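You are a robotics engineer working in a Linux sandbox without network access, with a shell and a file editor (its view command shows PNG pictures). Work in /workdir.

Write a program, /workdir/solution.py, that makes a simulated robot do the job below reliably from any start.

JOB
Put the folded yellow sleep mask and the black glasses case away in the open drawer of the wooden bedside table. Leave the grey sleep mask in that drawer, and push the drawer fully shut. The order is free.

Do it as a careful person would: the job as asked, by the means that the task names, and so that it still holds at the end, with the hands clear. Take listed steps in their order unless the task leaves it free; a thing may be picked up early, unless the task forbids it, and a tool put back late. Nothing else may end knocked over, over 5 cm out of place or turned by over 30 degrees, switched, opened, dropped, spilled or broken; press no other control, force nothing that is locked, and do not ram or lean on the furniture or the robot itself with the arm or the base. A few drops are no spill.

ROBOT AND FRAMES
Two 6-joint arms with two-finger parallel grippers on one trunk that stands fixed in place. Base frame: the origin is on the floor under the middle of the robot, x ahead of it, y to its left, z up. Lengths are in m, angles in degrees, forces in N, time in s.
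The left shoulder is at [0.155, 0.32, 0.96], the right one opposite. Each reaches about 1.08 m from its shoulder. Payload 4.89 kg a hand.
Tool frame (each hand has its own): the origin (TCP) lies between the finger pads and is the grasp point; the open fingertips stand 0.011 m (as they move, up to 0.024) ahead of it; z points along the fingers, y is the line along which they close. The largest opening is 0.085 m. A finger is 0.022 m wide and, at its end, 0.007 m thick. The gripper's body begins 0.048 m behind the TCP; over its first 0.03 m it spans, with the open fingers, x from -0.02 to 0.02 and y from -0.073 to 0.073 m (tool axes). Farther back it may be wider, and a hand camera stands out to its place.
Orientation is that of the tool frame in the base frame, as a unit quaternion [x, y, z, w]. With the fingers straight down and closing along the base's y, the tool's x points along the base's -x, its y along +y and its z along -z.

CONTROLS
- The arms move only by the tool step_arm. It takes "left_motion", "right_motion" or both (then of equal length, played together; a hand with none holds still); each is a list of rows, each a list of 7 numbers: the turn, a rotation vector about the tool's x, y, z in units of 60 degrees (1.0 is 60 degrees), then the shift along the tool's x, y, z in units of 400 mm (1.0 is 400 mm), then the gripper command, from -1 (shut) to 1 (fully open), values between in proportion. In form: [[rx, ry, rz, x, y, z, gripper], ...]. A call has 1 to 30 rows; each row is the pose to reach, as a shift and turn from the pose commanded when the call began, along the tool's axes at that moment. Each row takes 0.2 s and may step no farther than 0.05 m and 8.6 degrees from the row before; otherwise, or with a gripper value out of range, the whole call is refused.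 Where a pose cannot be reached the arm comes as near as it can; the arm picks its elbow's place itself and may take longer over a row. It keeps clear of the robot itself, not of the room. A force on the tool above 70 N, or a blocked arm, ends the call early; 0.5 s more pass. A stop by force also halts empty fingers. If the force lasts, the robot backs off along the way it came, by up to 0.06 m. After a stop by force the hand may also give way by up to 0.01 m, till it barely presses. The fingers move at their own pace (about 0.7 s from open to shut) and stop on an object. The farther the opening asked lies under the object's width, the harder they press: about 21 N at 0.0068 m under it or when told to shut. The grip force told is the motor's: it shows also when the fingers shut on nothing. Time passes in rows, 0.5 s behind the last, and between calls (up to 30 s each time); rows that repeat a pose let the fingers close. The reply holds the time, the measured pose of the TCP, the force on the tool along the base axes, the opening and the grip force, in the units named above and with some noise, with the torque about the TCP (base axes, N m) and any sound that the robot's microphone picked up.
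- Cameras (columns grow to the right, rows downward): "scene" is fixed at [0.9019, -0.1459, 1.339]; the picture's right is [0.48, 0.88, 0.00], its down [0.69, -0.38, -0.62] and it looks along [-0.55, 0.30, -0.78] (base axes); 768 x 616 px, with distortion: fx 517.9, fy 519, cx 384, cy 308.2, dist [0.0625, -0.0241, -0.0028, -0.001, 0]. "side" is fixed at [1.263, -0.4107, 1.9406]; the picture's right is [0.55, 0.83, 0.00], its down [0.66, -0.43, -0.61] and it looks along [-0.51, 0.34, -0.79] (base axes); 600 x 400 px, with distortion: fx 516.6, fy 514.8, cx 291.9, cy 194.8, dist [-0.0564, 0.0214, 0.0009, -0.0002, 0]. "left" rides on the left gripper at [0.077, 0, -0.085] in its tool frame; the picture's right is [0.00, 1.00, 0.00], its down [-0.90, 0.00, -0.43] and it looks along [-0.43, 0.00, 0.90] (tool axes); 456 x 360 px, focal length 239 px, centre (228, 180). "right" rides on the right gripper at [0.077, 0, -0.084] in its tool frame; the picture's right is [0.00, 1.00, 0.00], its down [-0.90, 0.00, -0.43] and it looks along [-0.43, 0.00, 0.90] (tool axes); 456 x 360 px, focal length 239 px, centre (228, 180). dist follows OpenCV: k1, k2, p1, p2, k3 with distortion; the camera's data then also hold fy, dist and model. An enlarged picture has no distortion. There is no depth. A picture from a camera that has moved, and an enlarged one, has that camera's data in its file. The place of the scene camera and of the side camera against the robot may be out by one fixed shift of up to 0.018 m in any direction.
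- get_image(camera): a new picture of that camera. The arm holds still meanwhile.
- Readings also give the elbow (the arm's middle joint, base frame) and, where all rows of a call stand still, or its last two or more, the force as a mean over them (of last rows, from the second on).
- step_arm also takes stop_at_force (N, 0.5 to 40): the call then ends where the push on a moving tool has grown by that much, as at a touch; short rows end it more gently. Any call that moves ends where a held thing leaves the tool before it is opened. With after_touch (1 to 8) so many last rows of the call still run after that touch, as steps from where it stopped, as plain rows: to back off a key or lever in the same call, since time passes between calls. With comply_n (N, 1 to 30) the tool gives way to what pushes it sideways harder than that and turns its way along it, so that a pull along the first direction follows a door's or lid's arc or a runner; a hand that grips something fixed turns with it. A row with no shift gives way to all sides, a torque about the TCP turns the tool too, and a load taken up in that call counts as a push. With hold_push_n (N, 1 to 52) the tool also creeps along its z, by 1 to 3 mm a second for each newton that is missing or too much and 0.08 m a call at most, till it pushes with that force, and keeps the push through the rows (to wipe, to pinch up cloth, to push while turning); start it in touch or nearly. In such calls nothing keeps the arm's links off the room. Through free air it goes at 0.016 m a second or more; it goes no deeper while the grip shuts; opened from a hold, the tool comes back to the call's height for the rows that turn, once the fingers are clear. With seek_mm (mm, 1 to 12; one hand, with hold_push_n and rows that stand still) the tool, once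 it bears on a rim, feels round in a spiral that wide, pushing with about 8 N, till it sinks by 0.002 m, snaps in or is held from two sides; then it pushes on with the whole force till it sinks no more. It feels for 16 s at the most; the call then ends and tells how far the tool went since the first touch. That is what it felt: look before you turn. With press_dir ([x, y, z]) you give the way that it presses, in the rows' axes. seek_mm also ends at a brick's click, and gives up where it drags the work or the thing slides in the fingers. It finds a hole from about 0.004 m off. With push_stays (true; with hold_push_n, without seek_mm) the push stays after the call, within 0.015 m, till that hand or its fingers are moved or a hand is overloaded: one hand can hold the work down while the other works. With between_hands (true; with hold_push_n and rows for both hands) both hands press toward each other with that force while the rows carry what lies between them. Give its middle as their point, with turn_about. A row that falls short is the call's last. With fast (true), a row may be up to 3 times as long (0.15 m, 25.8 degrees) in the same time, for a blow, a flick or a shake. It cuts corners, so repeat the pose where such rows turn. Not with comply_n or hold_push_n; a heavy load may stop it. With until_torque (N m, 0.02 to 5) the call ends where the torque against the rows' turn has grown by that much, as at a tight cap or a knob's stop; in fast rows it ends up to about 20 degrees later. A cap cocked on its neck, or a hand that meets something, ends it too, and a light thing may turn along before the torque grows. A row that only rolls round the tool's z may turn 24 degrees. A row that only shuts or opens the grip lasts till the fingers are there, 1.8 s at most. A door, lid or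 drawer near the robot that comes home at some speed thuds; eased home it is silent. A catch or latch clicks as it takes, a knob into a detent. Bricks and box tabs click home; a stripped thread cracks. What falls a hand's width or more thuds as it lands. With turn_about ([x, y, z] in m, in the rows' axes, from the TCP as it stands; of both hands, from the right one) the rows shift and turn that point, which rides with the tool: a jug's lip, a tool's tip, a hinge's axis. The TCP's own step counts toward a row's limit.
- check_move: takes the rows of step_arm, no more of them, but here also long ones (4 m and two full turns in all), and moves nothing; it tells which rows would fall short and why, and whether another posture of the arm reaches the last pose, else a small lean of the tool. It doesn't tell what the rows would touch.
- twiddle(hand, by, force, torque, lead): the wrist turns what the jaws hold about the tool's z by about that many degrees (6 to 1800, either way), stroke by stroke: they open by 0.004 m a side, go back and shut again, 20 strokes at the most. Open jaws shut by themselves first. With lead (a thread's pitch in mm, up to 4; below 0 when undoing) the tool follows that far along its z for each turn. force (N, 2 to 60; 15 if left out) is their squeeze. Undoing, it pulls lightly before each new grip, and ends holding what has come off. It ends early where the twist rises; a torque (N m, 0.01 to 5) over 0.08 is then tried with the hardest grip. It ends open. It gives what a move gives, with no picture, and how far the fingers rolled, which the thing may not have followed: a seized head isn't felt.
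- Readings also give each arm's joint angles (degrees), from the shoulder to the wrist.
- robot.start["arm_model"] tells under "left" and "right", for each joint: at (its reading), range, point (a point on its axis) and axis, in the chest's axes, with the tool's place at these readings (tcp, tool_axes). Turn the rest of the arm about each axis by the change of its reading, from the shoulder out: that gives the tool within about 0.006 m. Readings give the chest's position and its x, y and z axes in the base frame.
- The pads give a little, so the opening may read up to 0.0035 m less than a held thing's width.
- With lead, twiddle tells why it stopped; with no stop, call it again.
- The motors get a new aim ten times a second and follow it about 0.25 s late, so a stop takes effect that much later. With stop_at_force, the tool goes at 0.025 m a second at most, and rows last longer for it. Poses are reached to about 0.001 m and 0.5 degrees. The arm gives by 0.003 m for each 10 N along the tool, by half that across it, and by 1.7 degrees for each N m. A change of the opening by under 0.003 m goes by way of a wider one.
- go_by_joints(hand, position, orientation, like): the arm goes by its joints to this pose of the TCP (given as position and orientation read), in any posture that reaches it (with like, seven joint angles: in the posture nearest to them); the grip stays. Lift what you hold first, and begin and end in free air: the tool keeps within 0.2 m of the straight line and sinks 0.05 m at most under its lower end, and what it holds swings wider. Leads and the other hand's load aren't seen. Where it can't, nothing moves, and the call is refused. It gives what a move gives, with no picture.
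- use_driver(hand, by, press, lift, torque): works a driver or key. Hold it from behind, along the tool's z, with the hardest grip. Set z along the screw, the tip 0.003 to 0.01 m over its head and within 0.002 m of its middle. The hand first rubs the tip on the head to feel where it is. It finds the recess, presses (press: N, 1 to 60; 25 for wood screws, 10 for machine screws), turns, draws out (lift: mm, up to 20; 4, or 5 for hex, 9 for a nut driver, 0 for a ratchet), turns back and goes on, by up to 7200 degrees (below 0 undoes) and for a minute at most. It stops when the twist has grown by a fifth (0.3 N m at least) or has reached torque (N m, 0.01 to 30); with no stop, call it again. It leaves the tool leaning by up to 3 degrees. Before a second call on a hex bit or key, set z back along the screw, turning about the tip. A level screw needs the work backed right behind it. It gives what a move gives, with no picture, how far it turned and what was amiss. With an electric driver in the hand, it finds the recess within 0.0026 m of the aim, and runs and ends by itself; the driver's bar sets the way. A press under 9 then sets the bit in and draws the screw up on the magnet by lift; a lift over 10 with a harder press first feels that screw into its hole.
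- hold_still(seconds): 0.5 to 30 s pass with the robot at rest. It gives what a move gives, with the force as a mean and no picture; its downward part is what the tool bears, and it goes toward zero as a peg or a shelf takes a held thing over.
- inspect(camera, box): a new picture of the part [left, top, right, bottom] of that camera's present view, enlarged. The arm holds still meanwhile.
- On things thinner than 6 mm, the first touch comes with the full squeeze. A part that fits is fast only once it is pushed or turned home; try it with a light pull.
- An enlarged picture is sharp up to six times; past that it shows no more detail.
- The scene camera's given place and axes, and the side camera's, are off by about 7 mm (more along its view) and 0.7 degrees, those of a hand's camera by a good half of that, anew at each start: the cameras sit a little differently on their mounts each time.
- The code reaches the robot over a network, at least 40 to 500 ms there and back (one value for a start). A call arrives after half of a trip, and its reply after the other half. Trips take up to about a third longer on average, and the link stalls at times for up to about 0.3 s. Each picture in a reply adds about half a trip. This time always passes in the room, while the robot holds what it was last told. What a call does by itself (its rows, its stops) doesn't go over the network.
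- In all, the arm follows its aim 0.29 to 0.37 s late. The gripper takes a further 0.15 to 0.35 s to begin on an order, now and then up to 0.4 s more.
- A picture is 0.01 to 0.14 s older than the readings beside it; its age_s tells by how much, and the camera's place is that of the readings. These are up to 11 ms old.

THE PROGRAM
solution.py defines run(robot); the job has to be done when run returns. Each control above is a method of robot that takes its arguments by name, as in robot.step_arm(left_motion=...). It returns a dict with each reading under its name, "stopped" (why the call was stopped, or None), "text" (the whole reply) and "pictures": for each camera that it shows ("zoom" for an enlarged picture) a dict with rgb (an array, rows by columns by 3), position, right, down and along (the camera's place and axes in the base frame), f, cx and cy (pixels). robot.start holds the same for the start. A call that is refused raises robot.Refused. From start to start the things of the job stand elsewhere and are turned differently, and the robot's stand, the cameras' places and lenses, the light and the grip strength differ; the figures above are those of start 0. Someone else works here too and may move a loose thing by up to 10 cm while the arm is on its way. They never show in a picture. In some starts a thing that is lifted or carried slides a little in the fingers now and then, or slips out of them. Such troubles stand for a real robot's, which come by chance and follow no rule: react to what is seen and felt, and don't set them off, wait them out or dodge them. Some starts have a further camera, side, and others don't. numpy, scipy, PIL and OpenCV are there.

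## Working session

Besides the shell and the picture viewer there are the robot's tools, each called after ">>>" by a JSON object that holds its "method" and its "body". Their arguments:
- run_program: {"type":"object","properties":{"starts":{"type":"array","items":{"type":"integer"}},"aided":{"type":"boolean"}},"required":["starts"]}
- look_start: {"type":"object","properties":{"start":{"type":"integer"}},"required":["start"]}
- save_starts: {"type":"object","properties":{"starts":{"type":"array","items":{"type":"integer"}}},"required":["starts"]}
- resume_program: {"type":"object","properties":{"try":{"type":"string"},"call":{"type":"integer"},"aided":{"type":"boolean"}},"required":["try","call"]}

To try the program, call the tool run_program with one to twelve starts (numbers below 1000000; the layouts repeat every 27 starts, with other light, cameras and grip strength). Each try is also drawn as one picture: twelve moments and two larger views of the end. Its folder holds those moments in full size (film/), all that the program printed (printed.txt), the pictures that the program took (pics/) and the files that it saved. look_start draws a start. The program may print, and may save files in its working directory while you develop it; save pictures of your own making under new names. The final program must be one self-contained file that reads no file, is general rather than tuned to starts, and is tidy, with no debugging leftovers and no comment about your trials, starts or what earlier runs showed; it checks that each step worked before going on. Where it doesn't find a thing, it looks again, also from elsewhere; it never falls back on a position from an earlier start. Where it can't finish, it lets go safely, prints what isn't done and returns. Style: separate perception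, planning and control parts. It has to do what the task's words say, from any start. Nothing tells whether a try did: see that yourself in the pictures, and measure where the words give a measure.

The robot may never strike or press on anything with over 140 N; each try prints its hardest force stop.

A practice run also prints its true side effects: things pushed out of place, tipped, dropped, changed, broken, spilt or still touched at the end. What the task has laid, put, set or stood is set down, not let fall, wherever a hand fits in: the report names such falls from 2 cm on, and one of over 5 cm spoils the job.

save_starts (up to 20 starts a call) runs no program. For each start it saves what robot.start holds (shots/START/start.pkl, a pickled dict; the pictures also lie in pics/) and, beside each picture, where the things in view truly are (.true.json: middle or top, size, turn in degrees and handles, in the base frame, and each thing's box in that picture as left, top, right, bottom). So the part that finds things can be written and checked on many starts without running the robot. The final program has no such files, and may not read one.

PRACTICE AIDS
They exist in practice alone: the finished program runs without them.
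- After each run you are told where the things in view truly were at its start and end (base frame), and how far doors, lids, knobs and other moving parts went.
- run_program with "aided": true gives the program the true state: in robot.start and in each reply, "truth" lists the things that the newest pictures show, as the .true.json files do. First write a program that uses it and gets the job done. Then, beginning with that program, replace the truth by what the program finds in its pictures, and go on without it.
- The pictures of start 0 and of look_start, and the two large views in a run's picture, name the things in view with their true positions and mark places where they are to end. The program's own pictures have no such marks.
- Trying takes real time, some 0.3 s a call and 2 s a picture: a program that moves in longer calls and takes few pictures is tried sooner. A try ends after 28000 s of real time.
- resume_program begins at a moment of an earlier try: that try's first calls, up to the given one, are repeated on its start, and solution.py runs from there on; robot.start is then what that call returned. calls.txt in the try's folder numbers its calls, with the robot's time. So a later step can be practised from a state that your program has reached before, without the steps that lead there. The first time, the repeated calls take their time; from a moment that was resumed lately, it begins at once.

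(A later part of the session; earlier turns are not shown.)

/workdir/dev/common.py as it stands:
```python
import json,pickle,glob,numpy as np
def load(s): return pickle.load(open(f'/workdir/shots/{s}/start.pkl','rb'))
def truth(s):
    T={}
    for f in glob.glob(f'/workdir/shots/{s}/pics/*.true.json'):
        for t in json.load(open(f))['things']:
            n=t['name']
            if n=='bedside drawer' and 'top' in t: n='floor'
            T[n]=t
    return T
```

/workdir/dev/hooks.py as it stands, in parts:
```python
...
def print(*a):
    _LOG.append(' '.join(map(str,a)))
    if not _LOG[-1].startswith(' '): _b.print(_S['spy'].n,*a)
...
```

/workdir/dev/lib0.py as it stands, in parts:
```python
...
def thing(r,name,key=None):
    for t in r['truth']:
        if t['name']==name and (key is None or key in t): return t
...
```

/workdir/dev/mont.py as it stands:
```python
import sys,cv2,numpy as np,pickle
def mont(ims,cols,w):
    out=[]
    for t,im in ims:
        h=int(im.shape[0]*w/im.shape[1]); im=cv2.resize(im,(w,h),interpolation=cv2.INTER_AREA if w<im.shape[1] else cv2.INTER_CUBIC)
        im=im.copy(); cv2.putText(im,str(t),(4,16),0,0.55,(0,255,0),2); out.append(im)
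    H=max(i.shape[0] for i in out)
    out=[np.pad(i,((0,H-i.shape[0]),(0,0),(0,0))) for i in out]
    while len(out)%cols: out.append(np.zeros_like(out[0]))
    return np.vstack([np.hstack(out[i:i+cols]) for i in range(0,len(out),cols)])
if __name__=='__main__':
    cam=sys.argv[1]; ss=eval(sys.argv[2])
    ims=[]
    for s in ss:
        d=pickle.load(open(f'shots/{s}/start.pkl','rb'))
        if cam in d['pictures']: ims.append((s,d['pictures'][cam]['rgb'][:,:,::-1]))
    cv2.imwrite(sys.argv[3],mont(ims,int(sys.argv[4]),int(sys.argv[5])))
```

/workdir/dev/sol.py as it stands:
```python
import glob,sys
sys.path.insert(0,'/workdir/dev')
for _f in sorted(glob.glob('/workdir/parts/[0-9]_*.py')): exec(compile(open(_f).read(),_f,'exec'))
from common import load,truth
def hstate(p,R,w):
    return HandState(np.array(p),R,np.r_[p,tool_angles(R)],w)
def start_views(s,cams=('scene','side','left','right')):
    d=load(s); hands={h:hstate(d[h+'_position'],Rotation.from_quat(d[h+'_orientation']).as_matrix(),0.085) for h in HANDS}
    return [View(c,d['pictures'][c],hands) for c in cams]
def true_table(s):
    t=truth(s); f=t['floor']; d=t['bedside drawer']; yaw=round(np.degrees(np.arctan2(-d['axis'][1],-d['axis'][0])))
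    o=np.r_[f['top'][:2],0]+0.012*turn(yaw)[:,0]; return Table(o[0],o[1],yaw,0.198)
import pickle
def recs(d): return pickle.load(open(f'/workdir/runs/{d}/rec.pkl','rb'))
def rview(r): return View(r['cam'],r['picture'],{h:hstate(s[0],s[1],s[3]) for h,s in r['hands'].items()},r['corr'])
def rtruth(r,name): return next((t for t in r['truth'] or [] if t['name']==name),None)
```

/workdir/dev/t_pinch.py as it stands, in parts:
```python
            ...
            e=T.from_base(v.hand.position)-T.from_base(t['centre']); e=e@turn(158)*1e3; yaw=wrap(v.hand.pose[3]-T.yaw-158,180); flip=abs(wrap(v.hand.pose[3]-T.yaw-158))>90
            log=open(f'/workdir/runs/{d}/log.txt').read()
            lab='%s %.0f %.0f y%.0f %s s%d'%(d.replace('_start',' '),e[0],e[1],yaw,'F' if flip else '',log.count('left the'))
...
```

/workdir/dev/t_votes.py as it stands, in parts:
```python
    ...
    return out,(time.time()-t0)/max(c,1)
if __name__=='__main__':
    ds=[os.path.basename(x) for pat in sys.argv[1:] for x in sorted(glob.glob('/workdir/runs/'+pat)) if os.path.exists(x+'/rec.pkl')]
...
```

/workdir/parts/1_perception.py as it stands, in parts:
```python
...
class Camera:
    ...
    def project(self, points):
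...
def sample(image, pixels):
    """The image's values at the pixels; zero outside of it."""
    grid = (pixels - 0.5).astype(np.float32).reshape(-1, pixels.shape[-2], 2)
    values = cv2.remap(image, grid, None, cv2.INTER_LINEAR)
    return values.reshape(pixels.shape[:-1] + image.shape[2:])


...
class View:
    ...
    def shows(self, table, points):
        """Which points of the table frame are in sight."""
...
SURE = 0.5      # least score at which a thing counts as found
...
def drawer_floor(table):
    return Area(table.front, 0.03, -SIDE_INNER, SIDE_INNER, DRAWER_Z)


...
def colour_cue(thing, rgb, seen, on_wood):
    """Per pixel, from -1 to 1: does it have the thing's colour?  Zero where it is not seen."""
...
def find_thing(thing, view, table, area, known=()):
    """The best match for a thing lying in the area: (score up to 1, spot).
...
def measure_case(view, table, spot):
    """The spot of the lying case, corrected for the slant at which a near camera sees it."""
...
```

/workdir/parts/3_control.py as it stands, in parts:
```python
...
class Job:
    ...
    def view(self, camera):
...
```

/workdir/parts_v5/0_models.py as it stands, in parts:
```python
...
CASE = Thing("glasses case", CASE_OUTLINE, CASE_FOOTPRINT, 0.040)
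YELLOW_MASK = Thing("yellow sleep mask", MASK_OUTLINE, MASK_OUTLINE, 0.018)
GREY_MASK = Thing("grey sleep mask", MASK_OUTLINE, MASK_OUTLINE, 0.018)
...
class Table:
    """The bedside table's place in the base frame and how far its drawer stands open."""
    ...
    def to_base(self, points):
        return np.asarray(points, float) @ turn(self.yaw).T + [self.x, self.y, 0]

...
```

```bash
cd /workdir; for s in 5 7; do grep -n -A22 "Setback: the yellow sleep mask slipped" runs/042_start$s/log.txt | cut -c1-200; done; cat dev/rv.py; python3 - <<'E'
import sys; sys.path.insert(0,'/workdir/dev')
from sol import *
for d in ('042_start5','042_start7'):
    print(d,[(i,r['cam'],r['n']) for i,r in enumerate(recs(d)) if r['caller']=='look_from'][:9])
E
```

```text
79:Setback: the yellow sleep mask slipped out of the fingers.
80-   [68] 245.2 l n=9  T=[-0.1216, -0.062, 0.5464] w=0.0854 g=0.0 F=[0.4, 0.6, -0.9]  
81-   [69] 246.9 l n=4  T=[-0.1216, -0.0623, 0.5791] w=0.0854 g=0.0 F=[0.4, 0.6, 1.1]  
82-   [70] 251.7 l n=15  T=[-0.0174, 0.0008, 0.6714] w=0.0854 g=0.1 F=[0.2, 0.5, 0.0]  
83-  measure_table 26 ([0.4853, 0.3376, 45.0608, 0.2587], [0.2, 3.4, 2.0, 0.1, -0.3, -0.9], ('err', [-3.6, 0.6]))
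84-  find 26 glasses case 0.78 [-0.1392, -0.084, 0.307, 140.0, 0.0] TRUE [-0.1386, -0.0828, 0.327] yaw -37.1 tilt 0 z [0.307, 0.347]
85-  find 26 yellow sleep mask 0.59 [-0.1292, 0.0, 0.307, 136.0, 0.0] TRUE [-0.1342, -0.0093, 0.327] yaw False tilt None z 0.377
86-  find 26 grey sleep mask 0.82 [-0.1492, 0.078, 0.307, 182.0, 0.0] TRUE [-0.1667, 0.077, 0.314] yaw False tilt None z 0.326
87-  find 26 glasses case 0.78 [-0.1392, -0.084, 0.307, 140.0, 0.0] TRUE [-0.1386, -0.0828, 0.327] yaw -37.1 tilt 0 z [0.307, 0.347]
88-  find 26 yellow sleep mask 0.44 [-0.1292, 0.0, 0.307, 136.0, 0.0] TRUE [-0.1342, -0.0093, 0.327] yaw False tilt None z 0.377
89-  measure_case [-0.1387, -0.0817, 0.307, 139.1721, 0.0]
90-  find 26 yellow sleep mask 0.43 [-0.1312, 0.006, 0.307, 140.0, 0.0] TRUE [-0.1342, -0.0093, 0.327] yaw False tilt None z 0.377
91-   [76] 281.7 l n=3  T=[-0.0156, -0.0, 0.6711] w=0.0854 g=0.0 F=[-0.4, -0.3, -0.2]  
92-  measure_table 31 ([0.4852, 0.3375, 44.994, 0.2586], [0.2, 3.4, 1.9, -0.1, -0.3, -0.8], ('err', [-3.6, 0.5]))
93-  find 31 glasses case 0.78 [-0.1391, -0.084, 0.307, 140.0, 0.0] TRUE [-0.1384, -0.0829, 0.327] yaw -37.0 tilt 0 z [0.307, 0.347]
94-  find 31 yellow sleep mask 0.57 [-0.1291, 0.0, 0.307, 136.0, 0.0] TRUE [-0.1342, -0.0094, 0.327] yaw False tilt None z 0.377
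95-  find 31 grey sleep mask 0.83 [-0.1491, 0.078, 0.307, 182.0, 0.0] TRUE [-0.1667, 0.0769, 0.314] yaw False tilt None z 0.326
96-  find 31 glasses case 0.78 [-0.1391, -0.084, 0.307, 140.0, 0.0] TRUE [-0.1384, -0.0829, 0.327] yaw -37.0 tilt 0 z [0.307, 0.347]
97-  find 31 yellow sleep mask 0.43 [-0.1311, 0.002, 0.307, 136.0, 0.0] TRUE [-0.1342, -0.0094, 0.327] yaw False tilt None z 0.377
98-  measure_case [-0.1368, -0.0834, 0.307, 139.3633, 0.0]
99-  find 31 yellow sleep mask 0.42 [-0.1351, 0.01, 0.307, 142.0, 0.0] TRUE [-0.1342, -0.0094, 0.327] yaw False tilt None z 0.377
100-   [78] 297.6 l n=11  T=[0.2156, 0.0354, 0.7481] w=0.0854 g=0.1 F=[0.3, -0.7, 0.4]  
101-   [80] 310.3 l n=22  T=[-0.2631, -0.4567, 0.7437] w=0.0854 g=0.1 F=[0.8, -0.2, 0.2]  
75:Setback: the yellow sleep mask slipped out of the fingers.
76-   [67] 248.6 l n=9  T=[-0.1985, -0.1868, 0.547] w=0.0853 g=0.1 F=[0.3, -0.4, -0.4]  
77-   [68] 250.4 l n=4  T=[-0.1997, -0.1868, 0.581] w=0.0853 g=0.0 F=[-1.0, -1.2, 0.4]  
78-   [69] 257.8 l n=22  T=[-0.0229, 0.0004, 0.6712] w=0.0853 g=0.1 F=[-1.0, 0.7, 0.0]  
79-  measure_table 26 ([0.485, 0.3373, 44.858, 0.2638], [3.0, -2.1, -2.0, 0.0, 0.4, -0.3], ('err', [-0.8, 0.3]))
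80-  find 26 glasses case 0.79 [-0.1483, -0.094, 0.307, 144.0, 0.0] TRUE [-0.1442, -0.0911, 0.327] yaw 143.1 tilt 0 z [0.306, 0.347]
81-  find 26 grey sleep mask 0.96 [-0.1543, 0.076, 0.307, 182.0, 0.0] TRUE [-0.1701, 0.0757, 0.315] yaw False tilt None z 0.327
82-  find 26 glasses case 0.79 [-0.1483, -0.094, 0.307, 144.0, 0.0] TRUE [-0.1442, -0.0911, 0.327] yaw 143.1 tilt 0 z [0.306, 0.347]
83-  measure_case [-0.1539, -0.0946, 0.307, 148.2813, 0.0]
84-   [75] 287.0 l n=3  T=[-0.0203, 0.0002, 0.6713] w=0.0853 g=0.0 F=[-0.2, 1.0, 0.7]  
85-  measure_table 31 ([0.486, 0.3376, 44.8531, 0.2645], [2.9, -2.0, -2.0, -0.3, -0.3, -0.9], ('err', [-1.0, 0.8]))
86-  find 31 glasses case 0.78 [-0.149, -0.094, 0.307, 144.0, 0.0] TRUE [-0.1451, -0.0906, 0.327] yaw 143.1 tilt 0 z [0.306, 0.347]
87-  find 31 grey sleep mask 0.96 [-0.155, 0.076, 0.307, 182.0, 0.0] TRUE [-0.171, 0.0762, 0.315] yaw False tilt None z 0.327
88-  find 31 glasses case 0.78 [-0.149, -0.094, 0.307, 144.0, 0.0] TRUE [-0.1451, -0.0906, 0.327] yaw 143.1 tilt 0 z [0.306, 0.347]
89-  measure_case [-0.1545, -0.0959, 0.307, 147.6677, 0.0]
90-   [77] 305.8 l n=11  T=[0.2151, 0.0357, 0.7478] w=0.0853 g=0.0 F=[0.2, -0.2, 1.2]  
91-   [79] 317.3 l n=22  T=[-0.2627, -0.458, 0.7478] w=0.0853 g=0.1 F=[0.2, 0.1, 0.3]  
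92-   [81] 327.0 l n=11  T=[0.0168, -0.4641, 0.765] w=0.0853 g=0.0 F=[0.6, 0.2, 0.2]  
93-   [83] 338.3 l n=18  T=[-0.5075, -0.4355, 0.7467] w=0.0853 g=0.0 F=[-0.4, 0.3, 0.1]  
94-   [85] 347.0 l n=20  T=[-0.0533, 0.0095, 0.8808] w=0.0853 g=0.1 F=[0.8, -0.2, -0.1]  
95-   [86] 351.9 l n=20  T=[0.146, 0.6371, 0.8803] w=0.0853 g=0.2 F=[-0.1, -0.2, 0.6]  
96-   [87] 359.8 r n=15  T=[-0.4272, -0.304, 0.7702] w=0.0854 g=0.1 F=[-0.7, -0.2, 0.1]  
97-   [88] 363.8 r n=15  T=[-0.0463, -0.0391, 0.6777] w=0.0854 g=0.1 F=[-0.1, 0.1, 0.2]  
import pickle,cv2,numpy as np,sys
sys.path.insert(0,'/workdir/dev')
from mont import mont
items=[]
for a in sys.argv[3:]:
    d,idx=a.split(':'); R=pickle.load(open(f'/workdir/runs/{d}/rec.pkl','rb'))
    for i in idx.split(','): items.append((f'{d} {i}',np.ascontiguousarray(R[int(i)]['picture']['rgb'][...,::-1])))
cv2.imwrite('/workdir/dev/m1.png',mont(items,int(sys.argv[1]),int(sys.argv[2])))
042_start5 [(4, 'right', 8), (5, 'right', 18), (10, 'left', 26), (17, 'left', 51), (26, 'left', 71), (31, 'left', 77), (32, 'left', 79), (33, 'left', 81), (34, 'left', 83)]
042_start7 [(4, 'right', 8), (5, 'right', 18), (10, 'left', 26), (17, 'left', 51), (26, 'left', 70), (31, 'left', 76), (32, 'left', 78), (33, 'left', 80), (34, 'left', 82)]
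```

```bash
cd /workdir; python3 dev/rv.py 2 900 042_start5:26 042_start7:26
```

```text
(no output)
```

View /workdir/dev/m1.png

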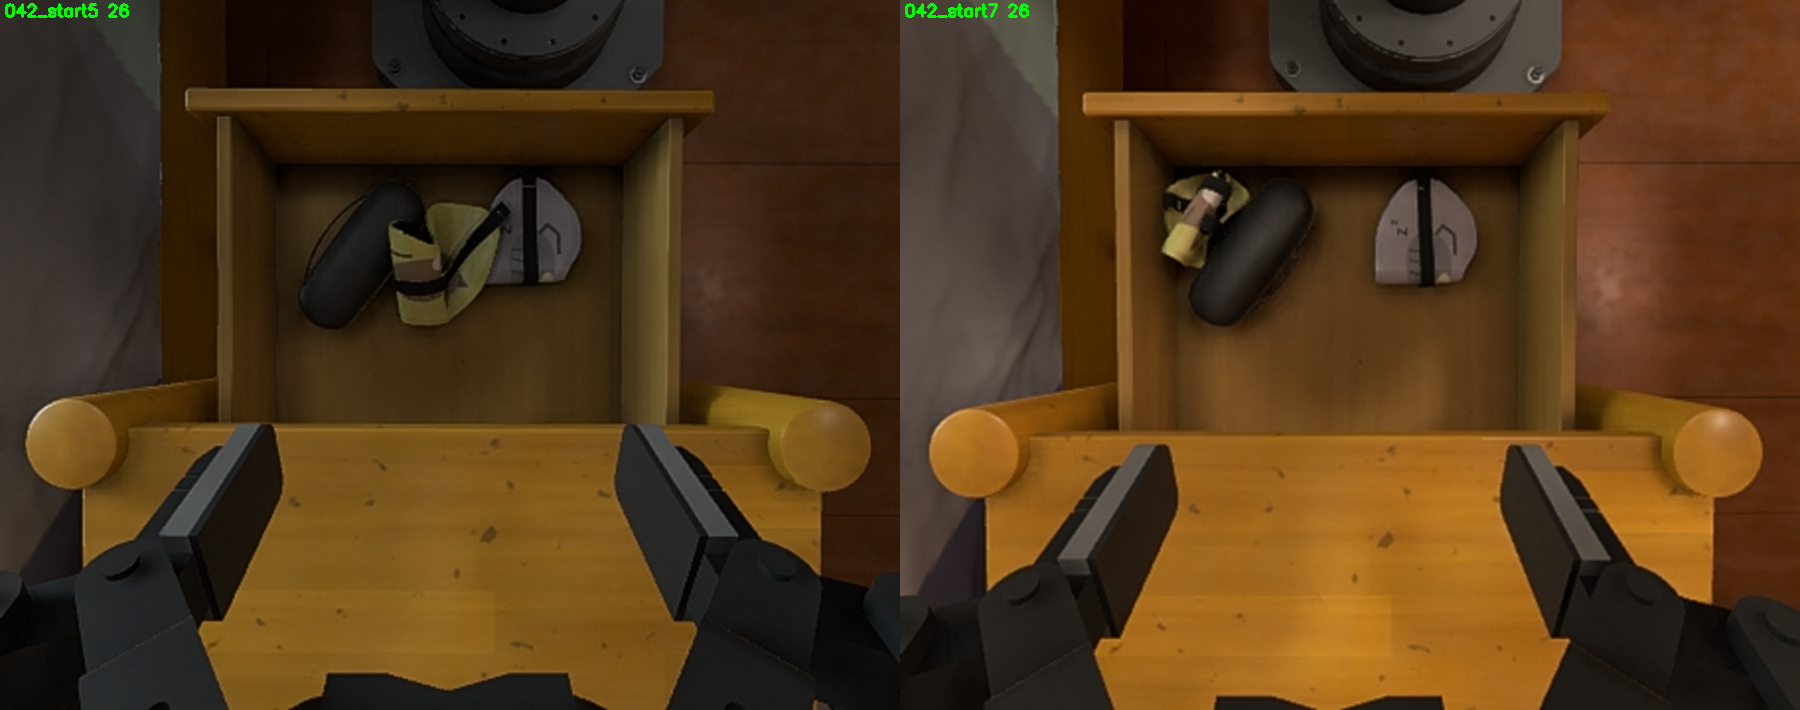

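```bash
cd /workdir/dev; cat > t_heap.py <<'E'
from sol import *
import os
def yellow(view,table):
    cell=0.002; a=drawer_floor(table)
    us,vs=np.arange(a.u_low,a.u_high,cell),np.arange(a.v_low,a.v_high,cell)
    points=np.stack(np.meshgrid(us,vs,[a.z+0.014],indexing='ij'),-1)[:,:,0]
    seen=view.shows(table,points)
    rgb=sample(view.rgb,view.camera.project(table.to_base(points)))
    m=np.uint8(colour_cue(YELLOW_MASK,rgb,seen,True)>0)
    return m.sum()*cell**2*1e4, cv2.morphologyEx(m,cv2.MORPH_OPEN,np.ones((3,3))).sum()*cell**2*1e4
res={True:[],False:[]}
for d in sorted(x for pat in sys.argv[1:] for x in glob.glob('/workdir/runs/'+pat)):
    if not os.path.exists(d+'/log.txt'): continue
    L=open(d+'/log.txt').read().split('\n'); d=os.path.basename(d); R=recs(d); n=0
    for l in L:
        if l.startswith('  measure_table') and 'None' not in l.split()[2]:
            i=int(l.split()[1]); f=eval(l[l.index('('):]); r=R[i]; T=Table(*f[0]); v=rview(dict(r,corr=np.array(f[1])/1e3))
            t=rtruth(r,'yellow sleep mask'); inside=bool(t and t['centre'][2]<0.42)
            res[inside].append((*np.round(yellow(v,T),1).tolist(),d,i)); n+=1
            if n>8: break
print(len(res[False]),sorted(res[False])[-8:]); print(len(res[True]),sorted(res[True])[:25])
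E
python3 t_heap.py '03*' '04*'; grep -h "find .* yellow.* 0.307, " ../runs/039_*/log.txt ../runs/04[01]_*/log.txt | awk '{print $6}' | sort -n | tr '\n' ' '
```

```text
129 [(20.1, 6.8, '040_start34', 18), (21.6, 12.6, '040_start37', 17), (22.3, 10.6, '042_start4', 21), (26.9, 13.8, '042_start4', 25), (28.7, 15.6, '042_start4', 17), (30.1, 20.6, '039_start22', 14), (31.5, 18.4, '039_start23', 14), (33.3, 22.8, '040_start38', 17)]
41 [(43.2, 36.9, '042_start7', 36), (43.2, 36.9, '042_start7', 45), (43.3, 34.0, '042_start7', 31), (43.4, 34.3, '042_start7', 50), (44.1, 33.6, '042_start7', 26), (56.6, 50.3, '040_start35', 40), (65.3, 58.8, '040_start35', 39), (66.4, 60.5, '041_start51', 28), (67.6, 62.9, '040_start31', 32), (68.4, 62.8, '039_start24', 22), (70.2, 62.4, '042_start1', 32), (71.7, 67.8, '041_start60', 36), (72.0, 65.8, '041_start42', 28), (72.2, 63.5, '042_start2', 26), (72.3, 66.2, '041_start48', 36), (72.8, 67.3, '040_start33', 30), (73.1, 61.8, '040_start37', 28), (73.2, 65.2, '039_start6', 29), (73.6, 65.3, '039_start25', 22), (74.6, 66.7, '041_start35', 28), (75.0, 64.1, '040_start30', 28), (75.9, 68.6, '040_start35', 41), (76.2, 71.1, '039_start28', 25), (76.3, 65.9, '042_start6', 32), (76.9, 66.0, '040_start32', 28)]
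0.38 0.53 0.56 0.57 0.59 0.60 0.63 0.68 0.70 0.70 0.71 0.72 0.73 0.74 0.77 0.79 0.81 0.81 0.82 0.82 0.83 0.83 0.84 0.84 0.84 0.84 0.85 0.85 0.85 0.85 0.85 0.85 0.85 0.86 0.86 0.86 0.86 0.86 0.86 0.86 0.86 0.86 0.87 0.87 0.87 0.87 0.87 0.87 0.87 0.87 0.88 0.88 0.88 0.88 0.88 0.89 0.89 0.89 0.90 0.90 0.90 0.90 0.90 0.90 
```

```bash
cd /workdir/dev; cat > t_cont2.py <<'E'
from sol import *
import os
from multiprocessing import Pool
def trace(view,table):
    contents, sought, tr = {}, [CASE, YELLOW_MASK, GREY_MASK], {}
    while sought:
        matches = [find_thing(thing, view, table, drawer_floor(table), contents.values()) for thing in sought]
        best = np.argmax([score for score, _ in matches])
        for t,(s,_) in zip(sought,matches): tr.setdefault(t.name[0:2],[]).append(round(float(s),2))
        thing, (score, spot) = sought.pop(best), matches[best]
        if score < SURE: break
        contents[thing.name] = thing, measure_case(view, table, spot) if thing is CASE else spot
    return contents,tr
def job(d):
    cv2.setNumThreads(1)
    L=open('/workdir/runs/'+d+'/log.txt').read().split('\n'); R=recs(d); out=[]
    for l in L:
        if l.startswith('  measure_table') and 'None' not in l.split()[2] and len(out)<7:
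            i=int(l.split()[1]); f=eval(l[l.index('('):]); r=R[i]; T=Table(*f[0]); v=rview(dict(r,corr=np.array(f[1])/1e3))
            ins={n[:2]:bool((t:=rtruth(r,n)) and t['centre'][2]<0.42) for n in ('yellow sleep mask','glasses case','grey sleep mask')}
            out.append((d,i,ins,trace(v,T)[1]))
    return out
if __name__=='__main__':
    ds=[os.path.basename(x) for pat in sys.argv[1:] for x in sorted(glob.glob('/workdir/runs/'+pat)) if os.path.exists(x+'/log.txt')]
    with Pool(2) as p: rows=[r for o in p.map(job,ds) for r in o]
    for k in ('ye','gl','gr'):
        pos=sorted((r[3][k][-1],r[0],r[1]) for r in rows if r[2][k]); neg=sorted((r[3][k][-1],r[0],r[1]) for r in rows if not r[2][k])
        print(k,'present',len(pos),pos[:12]); print(k,'absent',len(neg),neg[-6:])
    print('absent yellow, first round:',sorted((r[3]['ye'][0],r[3]['gr'][0],r[0],r[1]) for r in rows if not r[2]['ye'])[-8:])
    print('absent case, first round:',sorted((r[3]['gl'][0],r[3]['gr'][0],r[0],r[1]) for r in rows if not r[2]['gl'])[-8:])
E
time python3 t_cont2.py '039*' '04*'
```

```text
ye present 35 [(0.34, '042_start7', 26), (0.34, '042_start7', 31), (0.35, '042_start7', 36), (0.42, '042_start5', 31), (0.43, '042_start5', 26), (0.43, '042_start5', 36), (0.57, '040_start35', 39), (0.68, '041_start40', 30), (0.7, '041_start35', 28), (0.79, '042_start4', 35), (0.81, '040_start40', 33), (0.81, '040_start41', 28)]
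ye absent 129 [(0.35, '042_start1', 4), (0.35, '042_start3', 5), (0.35, '042_start3', 10), (0.35, '042_start5', 5), (0.35, '042_start6', 8), (0.35, '042_start7', 5)]
gl present 71 [(0.74, '040_start35', 39), (0.75, '042_start3', 26), (0.76, '042_start3', 15), (0.77, '039_start6', 21), (0.77, '039_start6', 29), (0.78, '042_start5', 26), (0.78, '042_start5', 31), (0.78, '042_start5', 36), (0.78, '042_start7', 31), (0.78, '042_start7', 36), (0.79, '039_start23', 14), (0.79, '039_start23', 22)]
gl absent 93 [(0.28, '041_start35', 10), (0.28, '042_start2', 5), (0.28, '042_start4', 4), (0.28, '042_start4', 8), (0.28, '042_start5', 4), (0.28, '042_start6', 4)]
gr present 163 [(0.71, '040_start35', 22), (0.71, '040_start35', 39), (0.82, '042_start5', 26), (0.82, '042_start5', 36), (0.83, '042_start5', 31), (0.86, '041_start60', 36), (0.89, '040_start33', 5), (0.89, '040_start35', 17), (0.89, '040_start35', 28), (0.89, '041_start40', 30), (0.89, '041_start60', 10), (0.89, '041_start60', 25)]
gr absent 1 [(0.91, '039_start28', 6)]
absent yellow, first round: [(0.31, 0.94, '040_start41', 4), (0.31, 0.95, '040_start38', 4), (0.31, 0.96, '040_start38', 5), (0.32, 0.95, '039_start25', 14), (0.33, 0.95, '039_start22', 4), (0.34, 0.94, '039_start23', 5), (0.35, 0.94, '042_start7', 5), (0.38, 0.93, '039_start23', 4)]
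absent case, first round: [(0.53, 0.91, '039_start28', 6), (0.53, 0.92, '040_start37', 5), (0.53, 0.93, '039_start28', 11), (0.53, 0.93, '040_start32', 5), (0.53, 0.93, '041_start35', 5), (0.53, 0.94, '040_start34', 5), (0.53, 0.94, '042_start1', 8), (0.53, 0.94, '042_start5', 4)]
real	8m46.383s
user	16m48.628s
sys	0m4.743s
```

```bash
cd /workdir/dev; cat > t_heap2.py <<'E'
from sol import *
from mont import mont
items=[]
for a in sys.argv[1:]:
    d,i=a.split(':'); i=int(i); L=open(f'/workdir/runs/{d}/log.txt').read().split('\n'); r=recs(d)[i]
    l=[l for l in L if l.startswith(f'  measure_table {i} ')][0]; f=eval(l[l.index('('):]); table=Table(*f[0]); view=rview(dict(r,corr=np.array(f[1])/1e3))
    cell=0.002; a=drawer_floor(table)
    us,vs=np.arange(a.u_low,a.u_high,cell),np.arange(a.v_low,a.v_high,cell)
    points=np.stack(np.meshgrid(us,vs,[a.z+0.014],indexing='ij'),-1)[:,:,0]
    seen=view.shows(table,points)
    rgb=sample(view.rgb,view.camera.project(table.to_base(points)))
    c=colour_cue(YELLOW_MASK,rgb,seen,True)
    im=np.hstack([np.uint8(255*(rgb[...,::-1]/255)**0.7),np.uint8(np.repeat((c[...,None]+1)*127,3,2))])
    items.append((d+':%d'%i,cv2.resize(im,None,fx=3,fy=3)))
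cv2.imwrite('m1.png',mont(items,2,800))
E
python3 t_heap2.py 040_start38:17 039_start23:14 042_start4:17 040_start37:17 042_start7:26 042_start5:26
```

```text
(no output)
```

View /workdir/dev/m1.png

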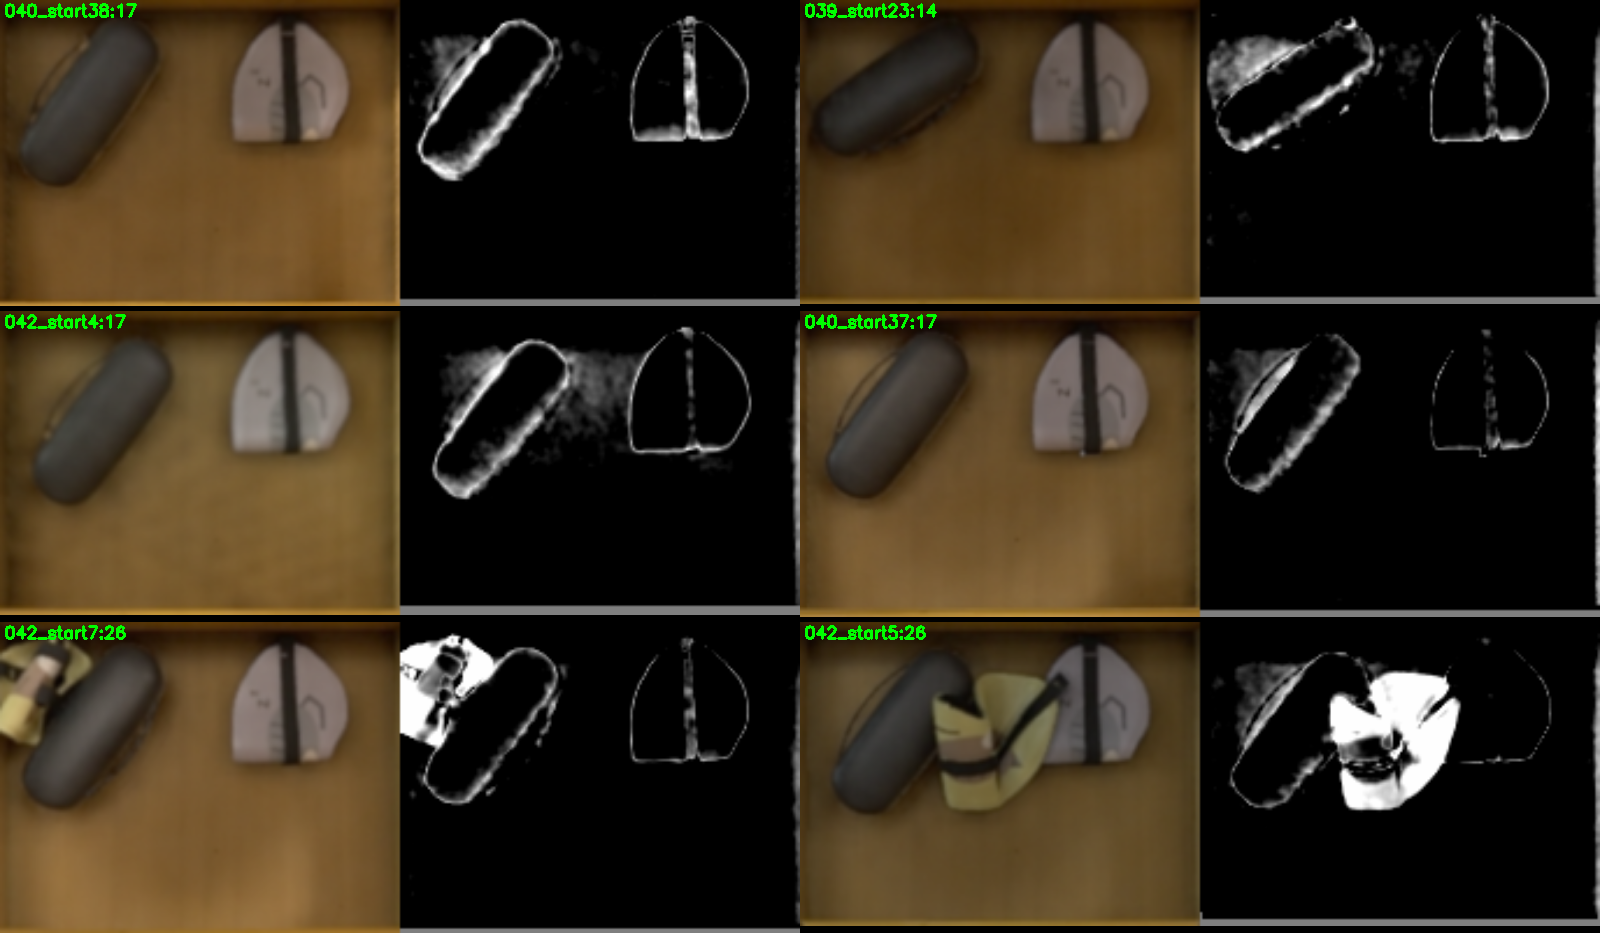

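```bash
cd /workdir/dev; sed -i 's/seen,True)>0)/seen,True)>0.95)/; s/np.ones((3,3))).sum/np.ones((4,4))).sum/; s/return m.sum()\*cell\*\*2\*1e4, \(.*\)$/return \1, m.sum()*cell**2*1e4/' t_heap.py; python3 t_heap.py '03*' '04*'
```

```text
129 [(0.0, 0.7, '042_start4', 21), (0.0, 0.8, '042_start4', 25), (0.0, 0.9, '039_start28', 17), (0.0, 1.0, '039_start23', 14), (0.0, 1.2, '039_start28', 4), (0.0, 1.9, '040_start38', 17), (0.0, 2.6, '039_start28', 6), (0.0, 2.8, '039_start22', 14)]
41 [(21.5, 24.5, '042_start7', 31), (21.8, 24.2, '042_start7', 26), (21.8, 24.6, '042_start7', 50), (24.4, 27.0, '042_start7', 36), (24.6, 28.5, '040_start37', 28), (25.2, 26.9, '042_start7', 45), (30.8, 36.9, '040_start34', 29), (32.0, 36.6, '042_start2', 26), (37.9, 43.5, '039_start25', 22), (39.4, 46.6, '040_start30', 28), (41.4, 47.7, '039_start23', 22), (44.0, 48.6, '040_start40', 33), (44.8, 44.2, '040_start35', 40), (45.0, 50.8, '042_start5', 36), (45.3, 49.3, '039_start24', 22), (48.0, 53.5, '042_start5', 45), (49.3, 51.2, '039_start28', 25), (50.0, 53.4, '041_start35', 28), (50.4, 52.2, '042_start1', 32), (50.6, 52.5, '041_start51', 28), (50.8, 55.9, '042_start5', 50), (50.9, 52.9, '040_start41', 28), (50.9, 55.7, '042_start5', 26), (51.3, 55.3, '042_start5', 31), (51.6, 53.7, '040_start32', 28)]
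```

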